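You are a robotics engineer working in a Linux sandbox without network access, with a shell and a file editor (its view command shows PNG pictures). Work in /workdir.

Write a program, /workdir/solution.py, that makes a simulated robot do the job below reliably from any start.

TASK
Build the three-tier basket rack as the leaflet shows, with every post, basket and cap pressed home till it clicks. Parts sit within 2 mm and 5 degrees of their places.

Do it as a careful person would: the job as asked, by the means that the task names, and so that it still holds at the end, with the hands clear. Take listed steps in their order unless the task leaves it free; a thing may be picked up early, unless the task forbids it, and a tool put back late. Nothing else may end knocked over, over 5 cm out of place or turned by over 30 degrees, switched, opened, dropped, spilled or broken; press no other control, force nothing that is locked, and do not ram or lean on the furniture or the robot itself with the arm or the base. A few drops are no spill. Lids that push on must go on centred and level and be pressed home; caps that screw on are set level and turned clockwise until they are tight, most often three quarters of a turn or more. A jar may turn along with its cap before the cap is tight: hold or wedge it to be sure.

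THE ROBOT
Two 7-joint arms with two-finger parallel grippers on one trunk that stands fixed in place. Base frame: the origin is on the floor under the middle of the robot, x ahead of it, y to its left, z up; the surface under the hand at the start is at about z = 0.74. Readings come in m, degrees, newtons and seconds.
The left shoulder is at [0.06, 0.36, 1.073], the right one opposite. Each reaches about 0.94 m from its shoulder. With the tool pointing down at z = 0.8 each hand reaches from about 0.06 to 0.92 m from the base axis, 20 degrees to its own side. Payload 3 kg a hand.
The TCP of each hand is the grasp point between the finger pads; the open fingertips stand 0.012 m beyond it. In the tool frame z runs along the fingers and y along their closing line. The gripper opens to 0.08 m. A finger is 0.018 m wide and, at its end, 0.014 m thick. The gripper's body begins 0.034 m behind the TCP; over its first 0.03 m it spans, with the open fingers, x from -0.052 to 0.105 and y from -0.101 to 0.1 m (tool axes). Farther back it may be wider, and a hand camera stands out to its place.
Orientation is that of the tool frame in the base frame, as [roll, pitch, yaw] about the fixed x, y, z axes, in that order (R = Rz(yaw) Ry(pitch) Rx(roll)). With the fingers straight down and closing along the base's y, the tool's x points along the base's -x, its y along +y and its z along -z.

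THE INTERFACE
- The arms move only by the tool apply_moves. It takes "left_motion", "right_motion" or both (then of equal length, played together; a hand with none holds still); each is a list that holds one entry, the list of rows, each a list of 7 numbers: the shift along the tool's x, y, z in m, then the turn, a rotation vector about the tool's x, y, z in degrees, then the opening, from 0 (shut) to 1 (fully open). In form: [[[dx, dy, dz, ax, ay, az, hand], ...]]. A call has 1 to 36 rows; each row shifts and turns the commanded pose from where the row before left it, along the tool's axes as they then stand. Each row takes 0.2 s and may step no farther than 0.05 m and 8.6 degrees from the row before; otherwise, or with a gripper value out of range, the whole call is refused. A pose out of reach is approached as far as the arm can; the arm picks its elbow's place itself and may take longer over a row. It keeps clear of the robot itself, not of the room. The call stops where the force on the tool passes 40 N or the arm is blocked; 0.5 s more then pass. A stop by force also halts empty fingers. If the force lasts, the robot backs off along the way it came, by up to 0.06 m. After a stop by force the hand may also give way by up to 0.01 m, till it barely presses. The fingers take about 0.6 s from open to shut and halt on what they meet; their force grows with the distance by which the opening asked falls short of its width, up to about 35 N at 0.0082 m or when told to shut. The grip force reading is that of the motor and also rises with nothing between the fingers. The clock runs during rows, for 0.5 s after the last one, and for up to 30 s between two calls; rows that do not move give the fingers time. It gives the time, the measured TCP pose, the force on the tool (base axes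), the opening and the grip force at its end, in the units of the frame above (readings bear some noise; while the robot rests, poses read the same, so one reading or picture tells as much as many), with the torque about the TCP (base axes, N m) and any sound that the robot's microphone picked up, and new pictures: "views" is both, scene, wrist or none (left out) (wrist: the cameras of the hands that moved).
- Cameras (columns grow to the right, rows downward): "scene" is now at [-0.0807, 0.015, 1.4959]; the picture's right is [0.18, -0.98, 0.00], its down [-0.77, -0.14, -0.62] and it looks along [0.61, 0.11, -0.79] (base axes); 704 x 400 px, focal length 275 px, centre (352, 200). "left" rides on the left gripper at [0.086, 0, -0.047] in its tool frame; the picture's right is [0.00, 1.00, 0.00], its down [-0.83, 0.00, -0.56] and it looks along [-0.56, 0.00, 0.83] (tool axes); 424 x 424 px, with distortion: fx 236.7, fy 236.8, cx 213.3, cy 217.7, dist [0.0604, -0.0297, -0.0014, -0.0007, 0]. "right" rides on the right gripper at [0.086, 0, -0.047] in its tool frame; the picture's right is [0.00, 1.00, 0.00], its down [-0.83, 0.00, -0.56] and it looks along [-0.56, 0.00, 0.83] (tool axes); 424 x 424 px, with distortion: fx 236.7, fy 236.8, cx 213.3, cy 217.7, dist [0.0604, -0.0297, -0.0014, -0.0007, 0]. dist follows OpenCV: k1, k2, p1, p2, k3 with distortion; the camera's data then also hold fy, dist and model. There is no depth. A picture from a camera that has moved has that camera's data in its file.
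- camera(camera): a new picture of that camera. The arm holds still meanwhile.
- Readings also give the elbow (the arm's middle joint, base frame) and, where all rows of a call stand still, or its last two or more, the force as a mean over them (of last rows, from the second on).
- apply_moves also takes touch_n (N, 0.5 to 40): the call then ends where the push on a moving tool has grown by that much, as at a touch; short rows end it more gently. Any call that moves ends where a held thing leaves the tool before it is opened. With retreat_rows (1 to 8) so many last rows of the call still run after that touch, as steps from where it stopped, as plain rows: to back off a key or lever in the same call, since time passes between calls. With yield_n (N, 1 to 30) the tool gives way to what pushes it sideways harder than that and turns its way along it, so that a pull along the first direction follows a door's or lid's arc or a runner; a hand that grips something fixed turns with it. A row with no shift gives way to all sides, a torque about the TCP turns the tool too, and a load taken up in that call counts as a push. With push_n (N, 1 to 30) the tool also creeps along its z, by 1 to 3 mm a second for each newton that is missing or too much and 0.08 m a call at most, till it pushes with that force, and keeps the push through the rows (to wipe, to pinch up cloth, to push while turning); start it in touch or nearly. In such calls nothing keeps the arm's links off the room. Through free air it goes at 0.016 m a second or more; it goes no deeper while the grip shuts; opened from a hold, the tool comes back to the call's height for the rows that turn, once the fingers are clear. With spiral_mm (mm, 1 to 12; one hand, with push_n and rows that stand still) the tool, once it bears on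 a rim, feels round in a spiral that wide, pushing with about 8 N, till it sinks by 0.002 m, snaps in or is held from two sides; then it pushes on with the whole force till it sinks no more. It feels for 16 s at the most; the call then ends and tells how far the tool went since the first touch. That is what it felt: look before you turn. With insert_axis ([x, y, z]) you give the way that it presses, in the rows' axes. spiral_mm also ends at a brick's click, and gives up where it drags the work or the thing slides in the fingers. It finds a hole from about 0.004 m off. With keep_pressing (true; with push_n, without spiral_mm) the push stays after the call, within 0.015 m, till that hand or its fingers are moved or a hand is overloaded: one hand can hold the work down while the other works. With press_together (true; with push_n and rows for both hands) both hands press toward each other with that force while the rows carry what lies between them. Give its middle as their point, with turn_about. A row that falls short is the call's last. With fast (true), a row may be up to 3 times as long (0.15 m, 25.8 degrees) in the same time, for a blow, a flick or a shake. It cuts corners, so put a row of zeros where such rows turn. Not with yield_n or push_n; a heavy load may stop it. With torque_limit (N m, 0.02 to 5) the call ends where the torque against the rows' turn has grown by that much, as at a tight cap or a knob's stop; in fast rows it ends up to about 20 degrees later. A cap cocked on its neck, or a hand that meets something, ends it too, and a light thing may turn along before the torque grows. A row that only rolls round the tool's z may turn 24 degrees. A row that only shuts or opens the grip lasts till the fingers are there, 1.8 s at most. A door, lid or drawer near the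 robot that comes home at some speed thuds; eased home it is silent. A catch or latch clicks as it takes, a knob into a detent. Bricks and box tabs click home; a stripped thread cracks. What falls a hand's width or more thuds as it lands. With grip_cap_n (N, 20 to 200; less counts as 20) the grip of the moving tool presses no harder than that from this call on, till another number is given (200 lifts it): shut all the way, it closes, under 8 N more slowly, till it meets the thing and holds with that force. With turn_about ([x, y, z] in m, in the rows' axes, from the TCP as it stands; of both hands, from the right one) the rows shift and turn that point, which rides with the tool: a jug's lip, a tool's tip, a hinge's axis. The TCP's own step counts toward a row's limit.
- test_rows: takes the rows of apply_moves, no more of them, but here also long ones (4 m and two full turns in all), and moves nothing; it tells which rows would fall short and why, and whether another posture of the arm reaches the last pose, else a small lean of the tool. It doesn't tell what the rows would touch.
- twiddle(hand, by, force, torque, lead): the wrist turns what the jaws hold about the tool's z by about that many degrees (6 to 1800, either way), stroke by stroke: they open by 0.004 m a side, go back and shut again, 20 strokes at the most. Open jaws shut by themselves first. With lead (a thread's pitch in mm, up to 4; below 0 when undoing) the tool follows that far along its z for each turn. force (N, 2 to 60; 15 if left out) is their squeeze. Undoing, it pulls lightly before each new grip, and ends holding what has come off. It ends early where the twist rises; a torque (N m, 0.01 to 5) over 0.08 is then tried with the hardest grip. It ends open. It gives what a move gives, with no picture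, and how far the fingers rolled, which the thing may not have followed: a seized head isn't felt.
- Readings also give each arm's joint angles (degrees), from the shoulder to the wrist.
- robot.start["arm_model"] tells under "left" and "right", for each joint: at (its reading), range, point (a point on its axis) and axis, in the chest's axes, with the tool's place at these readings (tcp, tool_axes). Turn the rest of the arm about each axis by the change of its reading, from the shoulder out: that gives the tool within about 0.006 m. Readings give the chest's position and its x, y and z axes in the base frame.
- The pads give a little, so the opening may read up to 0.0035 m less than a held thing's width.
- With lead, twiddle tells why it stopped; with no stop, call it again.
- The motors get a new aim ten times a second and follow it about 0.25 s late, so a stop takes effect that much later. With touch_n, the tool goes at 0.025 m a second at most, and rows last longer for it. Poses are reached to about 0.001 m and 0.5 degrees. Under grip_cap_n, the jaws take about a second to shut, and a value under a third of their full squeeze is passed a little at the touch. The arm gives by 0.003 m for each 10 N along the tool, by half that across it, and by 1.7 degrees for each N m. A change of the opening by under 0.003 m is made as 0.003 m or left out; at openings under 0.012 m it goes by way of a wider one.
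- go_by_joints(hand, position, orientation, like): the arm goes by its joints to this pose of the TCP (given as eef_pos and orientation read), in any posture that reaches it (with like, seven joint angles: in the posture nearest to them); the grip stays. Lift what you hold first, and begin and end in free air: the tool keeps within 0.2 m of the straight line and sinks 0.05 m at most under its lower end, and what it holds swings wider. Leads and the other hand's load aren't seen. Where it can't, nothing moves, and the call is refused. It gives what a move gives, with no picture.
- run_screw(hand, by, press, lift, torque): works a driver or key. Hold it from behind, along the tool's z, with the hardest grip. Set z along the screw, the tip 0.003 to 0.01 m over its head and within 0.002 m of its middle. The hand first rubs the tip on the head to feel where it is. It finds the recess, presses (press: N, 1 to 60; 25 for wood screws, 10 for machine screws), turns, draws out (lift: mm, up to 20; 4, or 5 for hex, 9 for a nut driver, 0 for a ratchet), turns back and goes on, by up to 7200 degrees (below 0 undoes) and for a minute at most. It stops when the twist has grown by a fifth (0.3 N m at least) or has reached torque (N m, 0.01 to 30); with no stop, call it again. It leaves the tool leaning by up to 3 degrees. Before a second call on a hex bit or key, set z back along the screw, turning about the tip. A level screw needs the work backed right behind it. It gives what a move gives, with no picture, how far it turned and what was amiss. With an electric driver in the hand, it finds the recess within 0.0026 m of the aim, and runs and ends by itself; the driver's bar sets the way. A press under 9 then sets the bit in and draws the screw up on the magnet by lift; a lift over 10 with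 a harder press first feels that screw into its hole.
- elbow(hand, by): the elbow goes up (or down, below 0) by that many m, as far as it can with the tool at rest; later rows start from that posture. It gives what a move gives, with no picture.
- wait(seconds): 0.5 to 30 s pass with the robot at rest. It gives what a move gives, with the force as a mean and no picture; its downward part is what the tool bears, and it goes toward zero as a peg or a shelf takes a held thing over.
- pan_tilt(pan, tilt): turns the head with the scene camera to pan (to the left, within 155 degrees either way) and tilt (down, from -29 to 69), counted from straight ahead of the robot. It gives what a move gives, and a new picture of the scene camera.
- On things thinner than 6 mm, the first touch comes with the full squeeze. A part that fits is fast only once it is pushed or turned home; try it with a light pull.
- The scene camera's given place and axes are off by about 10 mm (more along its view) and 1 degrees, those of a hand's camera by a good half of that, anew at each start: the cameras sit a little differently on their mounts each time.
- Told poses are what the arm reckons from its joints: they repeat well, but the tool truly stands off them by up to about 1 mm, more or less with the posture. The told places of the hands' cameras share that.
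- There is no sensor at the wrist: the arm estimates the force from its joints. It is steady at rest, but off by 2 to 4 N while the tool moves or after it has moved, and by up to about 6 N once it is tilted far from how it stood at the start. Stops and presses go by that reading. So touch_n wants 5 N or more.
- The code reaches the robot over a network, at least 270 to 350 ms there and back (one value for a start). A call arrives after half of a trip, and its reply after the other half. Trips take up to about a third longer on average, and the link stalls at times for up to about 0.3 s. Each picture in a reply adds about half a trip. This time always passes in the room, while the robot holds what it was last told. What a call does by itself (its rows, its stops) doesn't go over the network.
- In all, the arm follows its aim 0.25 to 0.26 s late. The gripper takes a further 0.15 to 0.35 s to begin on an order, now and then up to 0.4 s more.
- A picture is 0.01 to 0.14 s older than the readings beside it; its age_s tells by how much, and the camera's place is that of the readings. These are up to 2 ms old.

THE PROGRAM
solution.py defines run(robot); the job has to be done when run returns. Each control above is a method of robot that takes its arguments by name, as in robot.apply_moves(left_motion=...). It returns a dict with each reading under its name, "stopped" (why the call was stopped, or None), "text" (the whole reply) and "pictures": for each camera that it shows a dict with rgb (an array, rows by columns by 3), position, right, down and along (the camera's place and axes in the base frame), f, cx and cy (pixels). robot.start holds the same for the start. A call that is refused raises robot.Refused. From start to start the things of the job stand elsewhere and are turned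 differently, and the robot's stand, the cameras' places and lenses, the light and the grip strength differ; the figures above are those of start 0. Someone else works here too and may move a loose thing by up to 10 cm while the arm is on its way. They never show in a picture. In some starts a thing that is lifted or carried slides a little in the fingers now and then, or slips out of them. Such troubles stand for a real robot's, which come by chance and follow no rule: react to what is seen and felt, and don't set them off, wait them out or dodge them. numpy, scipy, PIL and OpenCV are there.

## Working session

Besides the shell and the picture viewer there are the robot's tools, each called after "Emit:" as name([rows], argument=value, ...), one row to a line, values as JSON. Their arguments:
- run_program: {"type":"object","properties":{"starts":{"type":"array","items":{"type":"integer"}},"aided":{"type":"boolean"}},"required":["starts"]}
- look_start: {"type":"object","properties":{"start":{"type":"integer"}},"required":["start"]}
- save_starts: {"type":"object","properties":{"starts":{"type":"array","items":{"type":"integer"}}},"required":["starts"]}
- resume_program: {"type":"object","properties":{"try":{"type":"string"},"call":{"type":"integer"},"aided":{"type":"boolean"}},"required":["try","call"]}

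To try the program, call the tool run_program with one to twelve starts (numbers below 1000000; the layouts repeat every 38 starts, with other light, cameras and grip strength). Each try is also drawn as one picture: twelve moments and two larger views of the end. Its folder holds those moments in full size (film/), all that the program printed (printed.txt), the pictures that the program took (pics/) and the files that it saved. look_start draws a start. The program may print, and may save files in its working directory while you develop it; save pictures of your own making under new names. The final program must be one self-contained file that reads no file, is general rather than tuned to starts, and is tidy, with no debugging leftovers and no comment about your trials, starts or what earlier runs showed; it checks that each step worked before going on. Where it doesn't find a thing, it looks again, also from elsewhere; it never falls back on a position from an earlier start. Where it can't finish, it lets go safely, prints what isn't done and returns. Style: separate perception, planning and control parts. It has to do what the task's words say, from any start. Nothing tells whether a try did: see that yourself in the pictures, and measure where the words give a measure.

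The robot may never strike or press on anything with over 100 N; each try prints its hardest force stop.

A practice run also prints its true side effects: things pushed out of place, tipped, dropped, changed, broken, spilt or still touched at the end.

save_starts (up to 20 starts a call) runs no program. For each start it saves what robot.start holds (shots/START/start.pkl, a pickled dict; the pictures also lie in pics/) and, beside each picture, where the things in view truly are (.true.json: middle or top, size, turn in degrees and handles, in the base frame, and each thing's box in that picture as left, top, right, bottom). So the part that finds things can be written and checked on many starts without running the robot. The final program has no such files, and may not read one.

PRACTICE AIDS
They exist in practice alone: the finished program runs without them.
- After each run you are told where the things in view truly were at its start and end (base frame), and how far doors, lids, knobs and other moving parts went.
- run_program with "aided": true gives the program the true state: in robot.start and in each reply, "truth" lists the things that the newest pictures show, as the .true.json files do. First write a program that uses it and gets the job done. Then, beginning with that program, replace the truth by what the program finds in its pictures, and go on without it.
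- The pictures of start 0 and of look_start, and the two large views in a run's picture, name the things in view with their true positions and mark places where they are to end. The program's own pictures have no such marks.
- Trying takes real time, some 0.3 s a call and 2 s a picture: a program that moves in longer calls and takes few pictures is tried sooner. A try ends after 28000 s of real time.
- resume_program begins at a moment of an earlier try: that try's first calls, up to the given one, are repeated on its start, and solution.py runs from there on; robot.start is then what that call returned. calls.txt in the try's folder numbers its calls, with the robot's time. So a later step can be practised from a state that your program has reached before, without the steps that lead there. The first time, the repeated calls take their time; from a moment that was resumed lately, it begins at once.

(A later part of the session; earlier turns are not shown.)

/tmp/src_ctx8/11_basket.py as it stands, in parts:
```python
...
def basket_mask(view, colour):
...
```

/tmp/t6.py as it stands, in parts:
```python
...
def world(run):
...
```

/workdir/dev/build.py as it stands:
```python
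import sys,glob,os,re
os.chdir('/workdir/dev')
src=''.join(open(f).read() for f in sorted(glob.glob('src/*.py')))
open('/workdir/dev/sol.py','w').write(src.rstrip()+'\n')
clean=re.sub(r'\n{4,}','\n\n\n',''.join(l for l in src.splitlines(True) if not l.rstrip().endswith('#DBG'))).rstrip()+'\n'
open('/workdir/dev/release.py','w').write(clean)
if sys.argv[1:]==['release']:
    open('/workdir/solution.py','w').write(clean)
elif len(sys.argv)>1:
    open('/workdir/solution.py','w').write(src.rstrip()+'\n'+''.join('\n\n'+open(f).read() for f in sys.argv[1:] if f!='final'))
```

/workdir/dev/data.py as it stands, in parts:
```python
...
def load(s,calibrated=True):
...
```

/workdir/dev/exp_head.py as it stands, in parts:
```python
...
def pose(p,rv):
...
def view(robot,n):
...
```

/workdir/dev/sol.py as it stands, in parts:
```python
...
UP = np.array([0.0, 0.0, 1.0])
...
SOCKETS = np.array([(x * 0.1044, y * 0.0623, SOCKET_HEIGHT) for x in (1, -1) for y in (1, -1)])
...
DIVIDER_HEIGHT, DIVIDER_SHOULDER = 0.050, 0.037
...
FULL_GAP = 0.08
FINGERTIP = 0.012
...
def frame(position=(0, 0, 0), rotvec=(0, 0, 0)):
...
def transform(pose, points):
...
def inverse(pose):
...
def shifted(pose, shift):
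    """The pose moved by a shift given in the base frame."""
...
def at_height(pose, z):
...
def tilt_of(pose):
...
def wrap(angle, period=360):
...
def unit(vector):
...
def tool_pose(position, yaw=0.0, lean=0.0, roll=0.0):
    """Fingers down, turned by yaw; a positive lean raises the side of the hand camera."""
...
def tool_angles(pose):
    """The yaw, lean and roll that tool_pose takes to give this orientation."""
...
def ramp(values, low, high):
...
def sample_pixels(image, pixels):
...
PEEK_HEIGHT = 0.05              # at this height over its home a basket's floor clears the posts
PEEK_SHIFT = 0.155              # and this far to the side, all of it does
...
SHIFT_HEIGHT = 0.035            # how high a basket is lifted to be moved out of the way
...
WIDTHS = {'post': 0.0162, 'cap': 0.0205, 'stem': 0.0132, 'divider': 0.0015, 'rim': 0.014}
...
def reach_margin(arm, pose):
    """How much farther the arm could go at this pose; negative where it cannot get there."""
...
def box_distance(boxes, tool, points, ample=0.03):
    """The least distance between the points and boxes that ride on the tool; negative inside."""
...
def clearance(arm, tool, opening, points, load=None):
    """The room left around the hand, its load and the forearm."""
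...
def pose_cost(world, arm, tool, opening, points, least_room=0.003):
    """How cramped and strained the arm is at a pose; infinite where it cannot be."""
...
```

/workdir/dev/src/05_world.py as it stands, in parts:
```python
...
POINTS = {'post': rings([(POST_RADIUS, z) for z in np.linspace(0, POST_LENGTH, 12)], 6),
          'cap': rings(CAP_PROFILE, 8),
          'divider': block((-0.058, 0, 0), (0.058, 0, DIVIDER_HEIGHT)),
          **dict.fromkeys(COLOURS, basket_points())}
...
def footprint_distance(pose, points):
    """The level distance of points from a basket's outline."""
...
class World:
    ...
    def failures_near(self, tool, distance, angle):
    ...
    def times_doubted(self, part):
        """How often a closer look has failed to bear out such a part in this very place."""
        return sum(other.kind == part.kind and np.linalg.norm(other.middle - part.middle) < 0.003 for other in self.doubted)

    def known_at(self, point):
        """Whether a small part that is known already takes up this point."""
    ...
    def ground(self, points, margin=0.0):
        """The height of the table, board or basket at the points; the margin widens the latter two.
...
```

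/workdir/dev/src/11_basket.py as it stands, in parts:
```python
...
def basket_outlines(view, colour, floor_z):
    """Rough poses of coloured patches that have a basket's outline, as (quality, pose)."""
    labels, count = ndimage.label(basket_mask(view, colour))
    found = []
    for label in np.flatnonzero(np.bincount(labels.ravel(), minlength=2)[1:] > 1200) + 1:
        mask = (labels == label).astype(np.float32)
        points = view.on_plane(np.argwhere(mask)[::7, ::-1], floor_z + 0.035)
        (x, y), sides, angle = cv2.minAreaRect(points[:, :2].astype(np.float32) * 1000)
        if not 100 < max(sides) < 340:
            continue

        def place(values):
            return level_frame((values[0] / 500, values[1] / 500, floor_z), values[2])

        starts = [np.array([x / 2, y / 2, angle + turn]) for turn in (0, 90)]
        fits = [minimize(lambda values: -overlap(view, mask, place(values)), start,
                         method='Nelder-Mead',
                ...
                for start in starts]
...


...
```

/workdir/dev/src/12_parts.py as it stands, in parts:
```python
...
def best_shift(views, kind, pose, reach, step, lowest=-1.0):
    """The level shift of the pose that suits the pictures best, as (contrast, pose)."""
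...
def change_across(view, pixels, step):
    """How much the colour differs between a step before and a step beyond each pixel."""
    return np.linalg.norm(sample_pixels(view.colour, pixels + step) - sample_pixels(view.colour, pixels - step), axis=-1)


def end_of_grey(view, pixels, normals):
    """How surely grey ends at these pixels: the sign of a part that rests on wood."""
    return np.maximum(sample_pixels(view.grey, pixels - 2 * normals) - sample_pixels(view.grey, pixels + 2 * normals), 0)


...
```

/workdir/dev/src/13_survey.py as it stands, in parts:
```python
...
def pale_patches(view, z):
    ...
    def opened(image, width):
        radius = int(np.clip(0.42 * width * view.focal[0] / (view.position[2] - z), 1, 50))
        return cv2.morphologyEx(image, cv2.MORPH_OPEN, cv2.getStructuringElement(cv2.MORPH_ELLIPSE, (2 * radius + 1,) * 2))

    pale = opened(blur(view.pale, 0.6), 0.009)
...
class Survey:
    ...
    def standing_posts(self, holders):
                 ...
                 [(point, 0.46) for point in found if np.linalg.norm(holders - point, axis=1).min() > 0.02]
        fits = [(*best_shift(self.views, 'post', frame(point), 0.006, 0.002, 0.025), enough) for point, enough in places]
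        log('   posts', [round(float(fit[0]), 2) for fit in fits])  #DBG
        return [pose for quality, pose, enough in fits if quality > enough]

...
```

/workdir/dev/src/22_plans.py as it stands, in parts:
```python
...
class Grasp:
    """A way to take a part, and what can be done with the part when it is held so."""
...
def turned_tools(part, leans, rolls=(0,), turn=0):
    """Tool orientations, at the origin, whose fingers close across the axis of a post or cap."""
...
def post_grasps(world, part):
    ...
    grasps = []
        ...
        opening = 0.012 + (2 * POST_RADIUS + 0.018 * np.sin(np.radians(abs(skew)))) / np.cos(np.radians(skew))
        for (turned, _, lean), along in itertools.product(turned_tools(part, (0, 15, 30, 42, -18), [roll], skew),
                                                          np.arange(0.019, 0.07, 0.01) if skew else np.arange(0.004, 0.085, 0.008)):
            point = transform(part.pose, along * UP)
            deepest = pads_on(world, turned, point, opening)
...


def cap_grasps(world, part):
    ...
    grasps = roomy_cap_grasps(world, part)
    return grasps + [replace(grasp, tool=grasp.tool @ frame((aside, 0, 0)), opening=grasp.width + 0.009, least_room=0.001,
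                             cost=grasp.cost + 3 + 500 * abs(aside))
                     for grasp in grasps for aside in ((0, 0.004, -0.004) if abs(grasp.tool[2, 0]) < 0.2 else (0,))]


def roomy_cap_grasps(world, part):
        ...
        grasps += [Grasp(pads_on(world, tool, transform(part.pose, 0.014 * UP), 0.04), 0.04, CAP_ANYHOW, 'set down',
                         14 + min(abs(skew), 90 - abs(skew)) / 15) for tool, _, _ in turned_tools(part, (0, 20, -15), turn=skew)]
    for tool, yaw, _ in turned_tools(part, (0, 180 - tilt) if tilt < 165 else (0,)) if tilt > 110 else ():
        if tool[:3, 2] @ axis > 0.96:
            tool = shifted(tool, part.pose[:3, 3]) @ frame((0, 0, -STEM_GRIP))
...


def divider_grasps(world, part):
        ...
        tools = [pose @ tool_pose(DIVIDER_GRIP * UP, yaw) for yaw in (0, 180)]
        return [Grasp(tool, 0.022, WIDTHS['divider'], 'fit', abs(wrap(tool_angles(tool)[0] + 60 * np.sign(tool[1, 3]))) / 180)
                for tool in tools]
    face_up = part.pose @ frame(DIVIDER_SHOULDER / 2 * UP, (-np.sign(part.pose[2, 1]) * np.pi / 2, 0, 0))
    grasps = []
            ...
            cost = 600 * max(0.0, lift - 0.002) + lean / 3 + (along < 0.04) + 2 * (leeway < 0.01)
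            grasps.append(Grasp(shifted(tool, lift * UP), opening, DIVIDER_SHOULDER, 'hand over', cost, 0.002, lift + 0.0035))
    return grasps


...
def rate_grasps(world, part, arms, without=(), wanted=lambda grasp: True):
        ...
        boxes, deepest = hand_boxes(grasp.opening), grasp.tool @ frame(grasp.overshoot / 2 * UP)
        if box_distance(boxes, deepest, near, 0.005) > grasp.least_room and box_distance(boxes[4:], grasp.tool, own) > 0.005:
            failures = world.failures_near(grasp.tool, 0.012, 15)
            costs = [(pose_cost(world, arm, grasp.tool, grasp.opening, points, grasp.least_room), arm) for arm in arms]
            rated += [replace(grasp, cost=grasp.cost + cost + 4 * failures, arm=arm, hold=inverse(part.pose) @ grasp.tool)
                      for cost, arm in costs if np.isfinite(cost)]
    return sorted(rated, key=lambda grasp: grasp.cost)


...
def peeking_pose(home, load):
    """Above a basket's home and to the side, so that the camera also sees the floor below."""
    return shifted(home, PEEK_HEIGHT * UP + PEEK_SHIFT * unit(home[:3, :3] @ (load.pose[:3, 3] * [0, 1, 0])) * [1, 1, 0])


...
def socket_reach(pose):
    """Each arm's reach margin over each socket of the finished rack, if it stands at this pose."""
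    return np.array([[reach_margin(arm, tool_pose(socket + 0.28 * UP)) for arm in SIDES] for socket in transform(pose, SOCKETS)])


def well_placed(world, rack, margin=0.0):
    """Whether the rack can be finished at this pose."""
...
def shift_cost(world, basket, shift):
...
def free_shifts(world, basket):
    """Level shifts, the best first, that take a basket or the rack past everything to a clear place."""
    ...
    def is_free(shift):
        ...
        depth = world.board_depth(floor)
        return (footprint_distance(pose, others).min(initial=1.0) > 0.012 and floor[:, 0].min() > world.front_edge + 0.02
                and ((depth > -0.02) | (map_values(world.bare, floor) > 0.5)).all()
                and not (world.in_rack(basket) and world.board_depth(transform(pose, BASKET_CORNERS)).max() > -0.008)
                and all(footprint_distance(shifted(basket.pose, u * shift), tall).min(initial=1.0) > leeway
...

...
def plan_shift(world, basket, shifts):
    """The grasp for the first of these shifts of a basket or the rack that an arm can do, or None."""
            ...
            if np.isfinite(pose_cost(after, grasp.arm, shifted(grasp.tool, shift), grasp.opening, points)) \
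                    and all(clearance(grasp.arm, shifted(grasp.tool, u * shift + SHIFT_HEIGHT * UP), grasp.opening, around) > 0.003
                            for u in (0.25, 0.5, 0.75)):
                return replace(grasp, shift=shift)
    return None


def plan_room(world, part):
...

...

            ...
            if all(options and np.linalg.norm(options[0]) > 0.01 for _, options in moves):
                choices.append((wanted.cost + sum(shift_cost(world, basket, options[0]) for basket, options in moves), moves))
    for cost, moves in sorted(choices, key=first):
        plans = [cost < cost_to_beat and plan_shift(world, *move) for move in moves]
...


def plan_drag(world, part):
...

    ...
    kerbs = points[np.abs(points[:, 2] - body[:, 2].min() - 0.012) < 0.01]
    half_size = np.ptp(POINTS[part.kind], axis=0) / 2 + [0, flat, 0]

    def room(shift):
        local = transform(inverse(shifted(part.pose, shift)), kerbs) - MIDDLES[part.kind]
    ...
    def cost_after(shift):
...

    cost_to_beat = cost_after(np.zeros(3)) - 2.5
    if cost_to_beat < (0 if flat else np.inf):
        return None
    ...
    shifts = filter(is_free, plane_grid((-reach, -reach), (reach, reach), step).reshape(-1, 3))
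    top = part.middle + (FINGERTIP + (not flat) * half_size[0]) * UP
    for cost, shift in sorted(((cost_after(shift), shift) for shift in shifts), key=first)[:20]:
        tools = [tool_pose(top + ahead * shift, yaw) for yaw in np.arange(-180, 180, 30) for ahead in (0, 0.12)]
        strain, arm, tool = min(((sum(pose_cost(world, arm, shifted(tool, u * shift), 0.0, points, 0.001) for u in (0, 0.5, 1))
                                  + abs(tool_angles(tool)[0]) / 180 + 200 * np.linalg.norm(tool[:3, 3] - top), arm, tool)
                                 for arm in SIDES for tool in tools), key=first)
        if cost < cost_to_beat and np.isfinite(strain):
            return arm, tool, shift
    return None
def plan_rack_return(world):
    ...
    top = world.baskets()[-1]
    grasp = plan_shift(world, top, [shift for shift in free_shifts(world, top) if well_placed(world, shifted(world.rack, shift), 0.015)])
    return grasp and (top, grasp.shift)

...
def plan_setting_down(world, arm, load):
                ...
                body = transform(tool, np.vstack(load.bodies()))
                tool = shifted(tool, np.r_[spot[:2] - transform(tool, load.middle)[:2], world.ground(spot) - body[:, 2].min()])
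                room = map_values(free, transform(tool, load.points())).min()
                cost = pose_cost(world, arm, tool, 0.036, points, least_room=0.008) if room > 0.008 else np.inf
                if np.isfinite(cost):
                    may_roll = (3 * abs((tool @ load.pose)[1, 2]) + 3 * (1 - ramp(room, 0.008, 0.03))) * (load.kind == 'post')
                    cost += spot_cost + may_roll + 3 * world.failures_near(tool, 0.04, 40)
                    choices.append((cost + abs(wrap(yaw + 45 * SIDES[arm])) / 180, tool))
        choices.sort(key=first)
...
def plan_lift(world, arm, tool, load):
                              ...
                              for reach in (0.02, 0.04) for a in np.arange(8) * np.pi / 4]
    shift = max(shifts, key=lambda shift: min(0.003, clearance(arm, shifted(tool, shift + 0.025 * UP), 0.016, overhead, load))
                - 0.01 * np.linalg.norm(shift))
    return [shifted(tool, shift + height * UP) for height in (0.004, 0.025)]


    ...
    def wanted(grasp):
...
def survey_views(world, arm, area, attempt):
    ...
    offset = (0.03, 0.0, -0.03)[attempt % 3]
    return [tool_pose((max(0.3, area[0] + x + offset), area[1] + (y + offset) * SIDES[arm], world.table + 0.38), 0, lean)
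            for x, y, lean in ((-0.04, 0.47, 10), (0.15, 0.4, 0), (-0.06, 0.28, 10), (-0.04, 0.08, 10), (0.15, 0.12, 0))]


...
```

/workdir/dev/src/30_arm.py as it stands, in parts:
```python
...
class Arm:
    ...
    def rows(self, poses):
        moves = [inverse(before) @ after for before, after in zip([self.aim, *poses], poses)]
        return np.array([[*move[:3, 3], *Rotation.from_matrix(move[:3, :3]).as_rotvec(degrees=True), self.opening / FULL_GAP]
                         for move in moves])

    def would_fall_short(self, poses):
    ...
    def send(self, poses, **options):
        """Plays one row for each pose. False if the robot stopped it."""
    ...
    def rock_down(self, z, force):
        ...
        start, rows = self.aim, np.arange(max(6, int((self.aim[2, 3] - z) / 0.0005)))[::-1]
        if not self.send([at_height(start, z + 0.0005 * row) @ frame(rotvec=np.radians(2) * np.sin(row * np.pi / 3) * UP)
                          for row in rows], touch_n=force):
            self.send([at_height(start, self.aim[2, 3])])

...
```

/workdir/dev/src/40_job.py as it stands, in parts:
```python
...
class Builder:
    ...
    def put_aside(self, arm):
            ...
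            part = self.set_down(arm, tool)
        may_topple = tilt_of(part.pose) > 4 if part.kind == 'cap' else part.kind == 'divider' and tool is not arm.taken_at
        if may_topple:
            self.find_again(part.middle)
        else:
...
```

```bash
cd /workdir/dev; ./pe <<'EOF'
sub('05_world.py',"""        return sum(other.kind == part.kind and np.linalg.norm(other.middle - part.middle) < 0.003 for other in self.doubted)
""","""        return sum(other.kind == part.kind and np.linalg.norm(other.middle - part.middle) < 0.003
                   for other in self.doubted)
""",1)
sub('11_basket.py',"labels, count = ndimage.label(basket_mask(view, colour))","labels, _ = ndimage.label(basket_mask(view, colour))",1)
sub('12_parts.py',"""    return np.linalg.norm(sample_pixels(view.colour, pixels + step) - sample_pixels(view.colour, pixels - step), axis=-1)
""","""    change = sample_pixels(view.colour, pixels + step) - sample_pixels(view.colour, pixels - step)
    return np.linalg.norm(change, axis=-1)
""",1)
sub('12_parts.py',"""    return np.maximum(sample_pixels(view.grey, pixels - 2 * normals) - sample_pixels(view.grey, pixels + 2 * normals), 0)
""","""    inside, outside = (sample_pixels(view.grey, pixels + step * normals) for step in (-2, 2))
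    return np.maximum(inside - outside, 0)
""",1)
sub('13_survey.py',"""        return cv2.morphologyEx(image, cv2.MORPH_OPEN, cv2.getStructuringElement(cv2.MORPH_ELLIPSE, (2 * radius + 1,) * 2))
""","""        disc = cv2.getStructuringElement(cv2.MORPH_ELLIPSE, (2 * radius + 1,) * 2)
        return cv2.morphologyEx(image, cv2.MORPH_OPEN, disc)
""",1)
sub('13_survey.py',"""        fits = [(*best_shift(self.views, 'post', frame(point), 0.006, 0.002, 0.025), enough) for point, enough in places]
""","""        fits = [(*best_shift(self.views, 'post', frame(point), 0.006, 0.002, 0.025), enough)
                for point, enough in places]
""",1)
f='22_plans.py'
sub(f,"""        for (turned, _, lean), along in itertools.product(turned_tools(part, (0, 15, 30, 42, -18), [roll], skew),
                                                          np.arange(0.019, 0.07, 0.01) if skew else np.arange(0.004, 0.085, 0.008)):
""","""        places = np.arange(0.019, 0.07, 0.01) if skew else np.arange(0.004, 0.085, 0.008)
        for (turned, _, lean), along in itertools.product(turned_tools(part, (0, 15, 30, 42, -18), [roll], skew), places):
""".replace("        for (turned, _, lean), along in itertools.product(turned_tools(part, (0, 15, 30, 42, -18), [roll], skew), places):\n",
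"        tools = turned_tools(part, (0, 15, 30, 42, -18), [roll], skew)\n        for (turned, _, lean), along in itertools.product(tools, places):\n"),1)
sub(f,"""    return grasps + [replace(grasp, tool=grasp.tool @ frame((aside, 0, 0)), opening=grasp.width + 0.009, least_room=0.001,
                             cost=grasp.cost + 3 + 500 * abs(aside))
""","""    return grasps + [replace(grasp, tool=grasp.tool @ frame((aside, 0, 0)), opening=grasp.width + 0.009,
                             least_room=0.001, cost=grasp.cost + 3 + 500 * abs(aside))
""",1)
sub(f,"""                         14 + min(abs(skew), 90 - abs(skew)) / 15) for tool, _, _ in turned_tools(part, (0, 20, -15), turn=skew)]
""","""                         14 + min(abs(skew), 90 - abs(skew)) / 15)
                   for tool, _, _ in turned_tools(part, (0, 20, -15), turn=skew)]
""",1)
sub(f,"""        return [Grasp(tool, 0.022, WIDTHS['divider'], 'fit', abs(wrap(tool_angles(tool)[0] + 60 * np.sign(tool[1, 3]))) / 180)
                for tool in tools]
""","""        return [Grasp(tool, 0.022, WIDTHS['divider'], 'fit',
                      abs(wrap(tool_angles(tool)[0] + 60 * np.sign(tool[1, 3]))) / 180) for tool in tools]
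""",1)
sub(f,"""            grasps.append(Grasp(shifted(tool, lift * UP), opening, DIVIDER_SHOULDER, 'hand over', cost, 0.002, lift + 0.0035))
""","""            grasps.append(Grasp(shifted(tool, lift * UP), opening, DIVIDER_SHOULDER, 'hand over', cost,
                                least_room=0.002, overshoot=lift + 0.0035))
""",1)
sub(f,"""        if box_distance(boxes, deepest, near, 0.005) > grasp.least_room and box_distance(boxes[4:], grasp.tool, own) > 0.005:
""","""        if box_distance(boxes, deepest, near, 0.005) > grasp.least_room \\
                and box_distance(boxes[4:], grasp.tool, own) > 0.005:
""",1)
sub(f,"""            rated += [replace(grasp, cost=grasp.cost + cost + 4 * failures, arm=arm, hold=inverse(part.pose) @ grasp.tool)
""","""            hold = inverse(part.pose) @ grasp.tool
            rated += [replace(grasp, cost=grasp.cost + cost + 4 * failures, arm=arm, hold=hold)
""",1)
sub(f,"""    return shifted(home, PEEK_HEIGHT * UP + PEEK_SHIFT * unit(home[:3, :3] @ (load.pose[:3, 3] * [0, 1, 0])) * [1, 1, 0])
""","""    aside = unit(home[:3, :3] @ (load.pose[:3, 3] * [0, 1, 0])) * [1, 1, 0]
    return shifted(home, PEEK_HEIGHT * UP + PEEK_SHIFT * aside)
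""",1)
sub(f,"""    return np.array([[reach_margin(arm, tool_pose(socket + 0.28 * UP)) for arm in SIDES] for socket in transform(pose, SOCKETS)])
""","""    return np.array([[reach_margin(arm, tool_pose(socket + 0.28 * UP)) for arm in SIDES]
                     for socket in transform(pose, SOCKETS)])
""",1)
sub(f,"""        return (footprint_distance(pose, others).min(initial=1.0) > 0.012 and floor[:, 0].min() > world.front_edge + 0.02
""","""        return (footprint_distance(pose, others).min(initial=1.0) > 0.012
                and floor[:, 0].min() > world.front_edge + 0.02
""",1)
sub(f,"""                    and all(clearance(grasp.arm, shifted(grasp.tool, u * shift + SHIFT_HEIGHT * UP), grasp.opening, around) > 0.003
                            for u in (0.25, 0.5, 0.75)):
""","""                    and all(clearance(grasp.arm, shifted(grasp.tool, u * shift + SHIFT_HEIGHT * UP), grasp.opening,
                                      around) > 0.003 for u in (0.25, 0.5, 0.75)):
""",1)
sub(f,"""                choices.append((wanted.cost + sum(shift_cost(world, basket, options[0]) for basket, options in moves), moves))
""","""                effort = sum(shift_cost(world, basket, options[0]) for basket, options in moves)
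                choices.append((wanted.cost + effort, moves))
""",1)
sub(f,"""        strain, arm, tool = min(((sum(pose_cost(world, arm, shifted(tool, u * shift), 0.0, points, 0.001) for u in (0, 0.5, 1))
                                  + abs(tool_angles(tool)[0]) / 180 + 200 * np.linalg.norm(tool[:3, 3] - top), arm, tool)
                                 for arm in SIDES for tool in tools), key=first)
        if cost < cost_to_beat and np.isfinite(strain):
""","""        least, arm, tool = min(((strain(arm, tool, shift), arm, tool) for arm in SIDES for tool in tools), key=first)
        if cost < cost_to_beat and np.isfinite(least):
""",1)
sub(f,"""    cost_to_beat = cost_after(np.zeros(3)) - 2.5
""","""    def strain(arm, tool, shift):
        return (sum(pose_cost(world, arm, shifted(tool, u * shift), 0.0, points, 0.001) for u in (0, 0.5, 1))
                + abs(tool_angles(tool)[0]) / 180 + 200 * np.linalg.norm(tool[:3, 3] - top))

    cost_to_beat = cost_after(np.zeros(3)) - 2.5
""",1)
sub(f,"""    top = part.middle + (FINGERTIP + (not flat) * half_size[0]) * UP
""","",1)
sub(f,"""    half_size = np.ptp(POINTS[part.kind], axis=0) / 2 + [0, flat, 0]
""","""    half_size = np.ptp(POINTS[part.kind], axis=0) / 2 + [0, flat, 0]
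    top = part.middle + (FINGERTIP + (not flat) * half_size[0]) * UP
""",1)
sub(f,"""    grasp = plan_shift(world, top, [shift for shift in free_shifts(world, top) if well_placed(world, shifted(world.rack, shift), 0.015)])
""","""    shifts = [shift for shift in free_shifts(world, top) if well_placed(world, shifted(world.rack, shift), 0.015)]
    grasp = plan_shift(world, top, shifts)
""",1)
sub(f,"""                tool = shifted(tool, np.r_[spot[:2] - transform(tool, load.middle)[:2], world.ground(spot) - body[:, 2].min()])
""","""                height = world.ground(spot) - body[:, 2].min()
                tool = shifted(tool, np.r_[spot[:2] - transform(tool, load.middle)[:2], height])
""",1)
sub(f,"""                    may_roll = (3 * abs((tool @ load.pose)[1, 2]) + 3 * (1 - ramp(room, 0.008, 0.03))) * (load.kind == 'post')
                    cost += spot_cost + may_roll + 3 * world.failures_near(tool, 0.04, 40)
""","""                    may_roll = 3 * abs((tool @ load.pose)[1, 2]) + 3 * (1 - ramp(room, 0.008, 0.03))
                    cost += spot_cost + may_roll * (load.kind == 'post') + 3 * world.failures_near(tool, 0.04, 40)
""",1)
sub(f,"""    shift = max(shifts, key=lambda shift: min(0.003, clearance(arm, shifted(tool, shift + 0.025 * UP), 0.016, overhead, load))
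                - 0.01 * np.linalg.norm(shift))
    return [shifted(tool, shift + height * UP) for height in (0.004, 0.025)]
""","""
    def ease(shift):
        room = clearance(arm, shifted(tool, shift + 0.025 * UP), 0.016, overhead, load)
        return min(0.003, room) - 0.01 * np.linalg.norm(shift)

    shift = max(shifts, key=ease)
    return [shifted(tool, shift + height * UP) for height in (0.004, 0.025)]
""",1)
sub(f,"""    return [tool_pose((max(0.3, area[0] + x + offset), area[1] + (y + offset) * SIDES[arm], world.table + 0.38), 0, lean)
            for x, y, lean in ((-0.04, 0.47, 10), (0.15, 0.4, 0), (-0.06, 0.28, 10), (-0.04, 0.08, 10), (0.15, 0.12, 0))]
""","""    stands = ((-0.04, 0.47, 10), (0.15, 0.4, 0), (-0.06, 0.28, 10), (-0.04, 0.08, 10), (0.15, 0.12, 0))
    z = world.table + 0.38
    return [tool_pose((max(0.3, area[0] + x + offset), area[1] + (y + offset) * SIDES[arm], z), 0, lean)
            for x, y, lean in stands]
""",1)
sub('30_arm.py',"""        return np.array([[*move[:3, 3], *Rotation.from_matrix(move[:3, :3]).as_rotvec(degrees=True), self.opening / FULL_GAP]
                         for move in moves])
""","""        return np.array([[*move[:3, 3], *Rotation.from_matrix(move[:3, :3]).as_rotvec(degrees=True),
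                          self.opening / FULL_GAP] for move in moves])
""",1)
sub('30_arm.py',"""        if not self.send([at_height(start, z + 0.0005 * row) @ frame(rotvec=np.radians(2) * np.sin(row * np.pi / 3) * UP)
                          for row in rows], touch_n=force):
""","""        poses = [at_height(start, z + 0.0005 * row) @ frame(rotvec=np.radians(2) * np.sin(row * np.pi / 3) * UP)
                 for row in rows]
        if not self.send(poses, touch_n=force):
""",1)
sub('40_job.py',"""        may_topple = tilt_of(part.pose) > 4 if part.kind == 'cap' else part.kind == 'divider' and tool is not arm.taken_at
        if may_topple:
""","""        may_topple = part.kind == 'cap' and tilt_of(part.pose) > 4
        if may_topple or (part.kind == 'divider' and tool is not arm.taken_at):
""",1)
EOF
python3 build.py; python3 lint.py; awk 'length>120 {print FILENAME":"FNR": "$0}' src/*.py | grep -v "#DBG"; cat /tmp/dry.out | cut -c1-150
```

```text
unused []
unused local basket_grasps {'world'}
2979 lines; 0 over 120; max 120
0 left 0 sim 607 aside 1 ho 2 raised 0 rim 1 room 0.004 left t=168 pink | reach -0.063 right t=437 cap []
1 left 0 sim 563 aside 0 ho 0 raised 0 rim 0 room -0.005 left t=177 pink | reach -0.008 left t=179 pink []
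2 left 0 sim 555 aside 0 ho 0 raised 0 rim 0  []
3 left 0 sim 574 aside 1 ho 0 raised 0 rim 1  []
4 left 0 sim 681 aside 4 ho 0 raised 0 rim 0 reach 0.004 right t=633 divider []
5 left 0 sim 570 aside 0 ho 0 raised 0 rim 0  []
6 left 0 sim 635 aside 2 ho 2 raised 0 rim 0 reach -0.062 left t=452 cap []
7 left 0 sim 618 aside 2 ho 0 raised 0 rim 0 room 0.002 right t=10 blue | reach 0.005 right t=332 yellow []
8 left 0 sim 588 aside 1 ho 0 raised 0 rim 0 room 0.003 left t=171 pink | reach -0.001 left t=171 pink []
9 left 0 sim 584 aside 1 ho 0 raised 0 rim 0 reach -0.001 right t=315 yellow []
10 left 0 sim 554 aside 0 ho 0 raised 0 rim 1 reach -0.007 left t=173 pink []
11 left 0 sim 675 aside 5 ho 0 raised 0 rim 0 room -0.005 left t=175 pink []
12 left 0 sim 563 aside 0 ho 0 raised 0 rim 1 room 0.003 right t=404 cap []
```

```bash
cd /workdir/dev; python3 build.py final; ls /workdir/runs | tail -40 | tr '\n' ' '; tail -3 /workdir/solution.py; cp -r src /tmp/src_ctx9
```

```text
039_start189 040_start175 041_start190 041_start194 041_start196 041_start197 041_start201 041_start204 041_start206 041_start213 041_start215 041_start219 041_start220 041_start221 042_start204 043_start204 044_start229 044_start230 044_start231 044_start233 044_start236 044_start237 044_start238 044_start240 044_start243 044_start245 044_start246 044_start248 045_start236 045_start245 045_start249 045_start250 045_start252 045_start254 045_start255 045_start256 045_start261 045_start263 045_start264 045_start266     builder.finish()
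    left_to_do = builder.world.left_to_do()
    print('Not done: ' + ', '.join(left_to_do) + '.' if left_to_do else 'The rack is built.')
```

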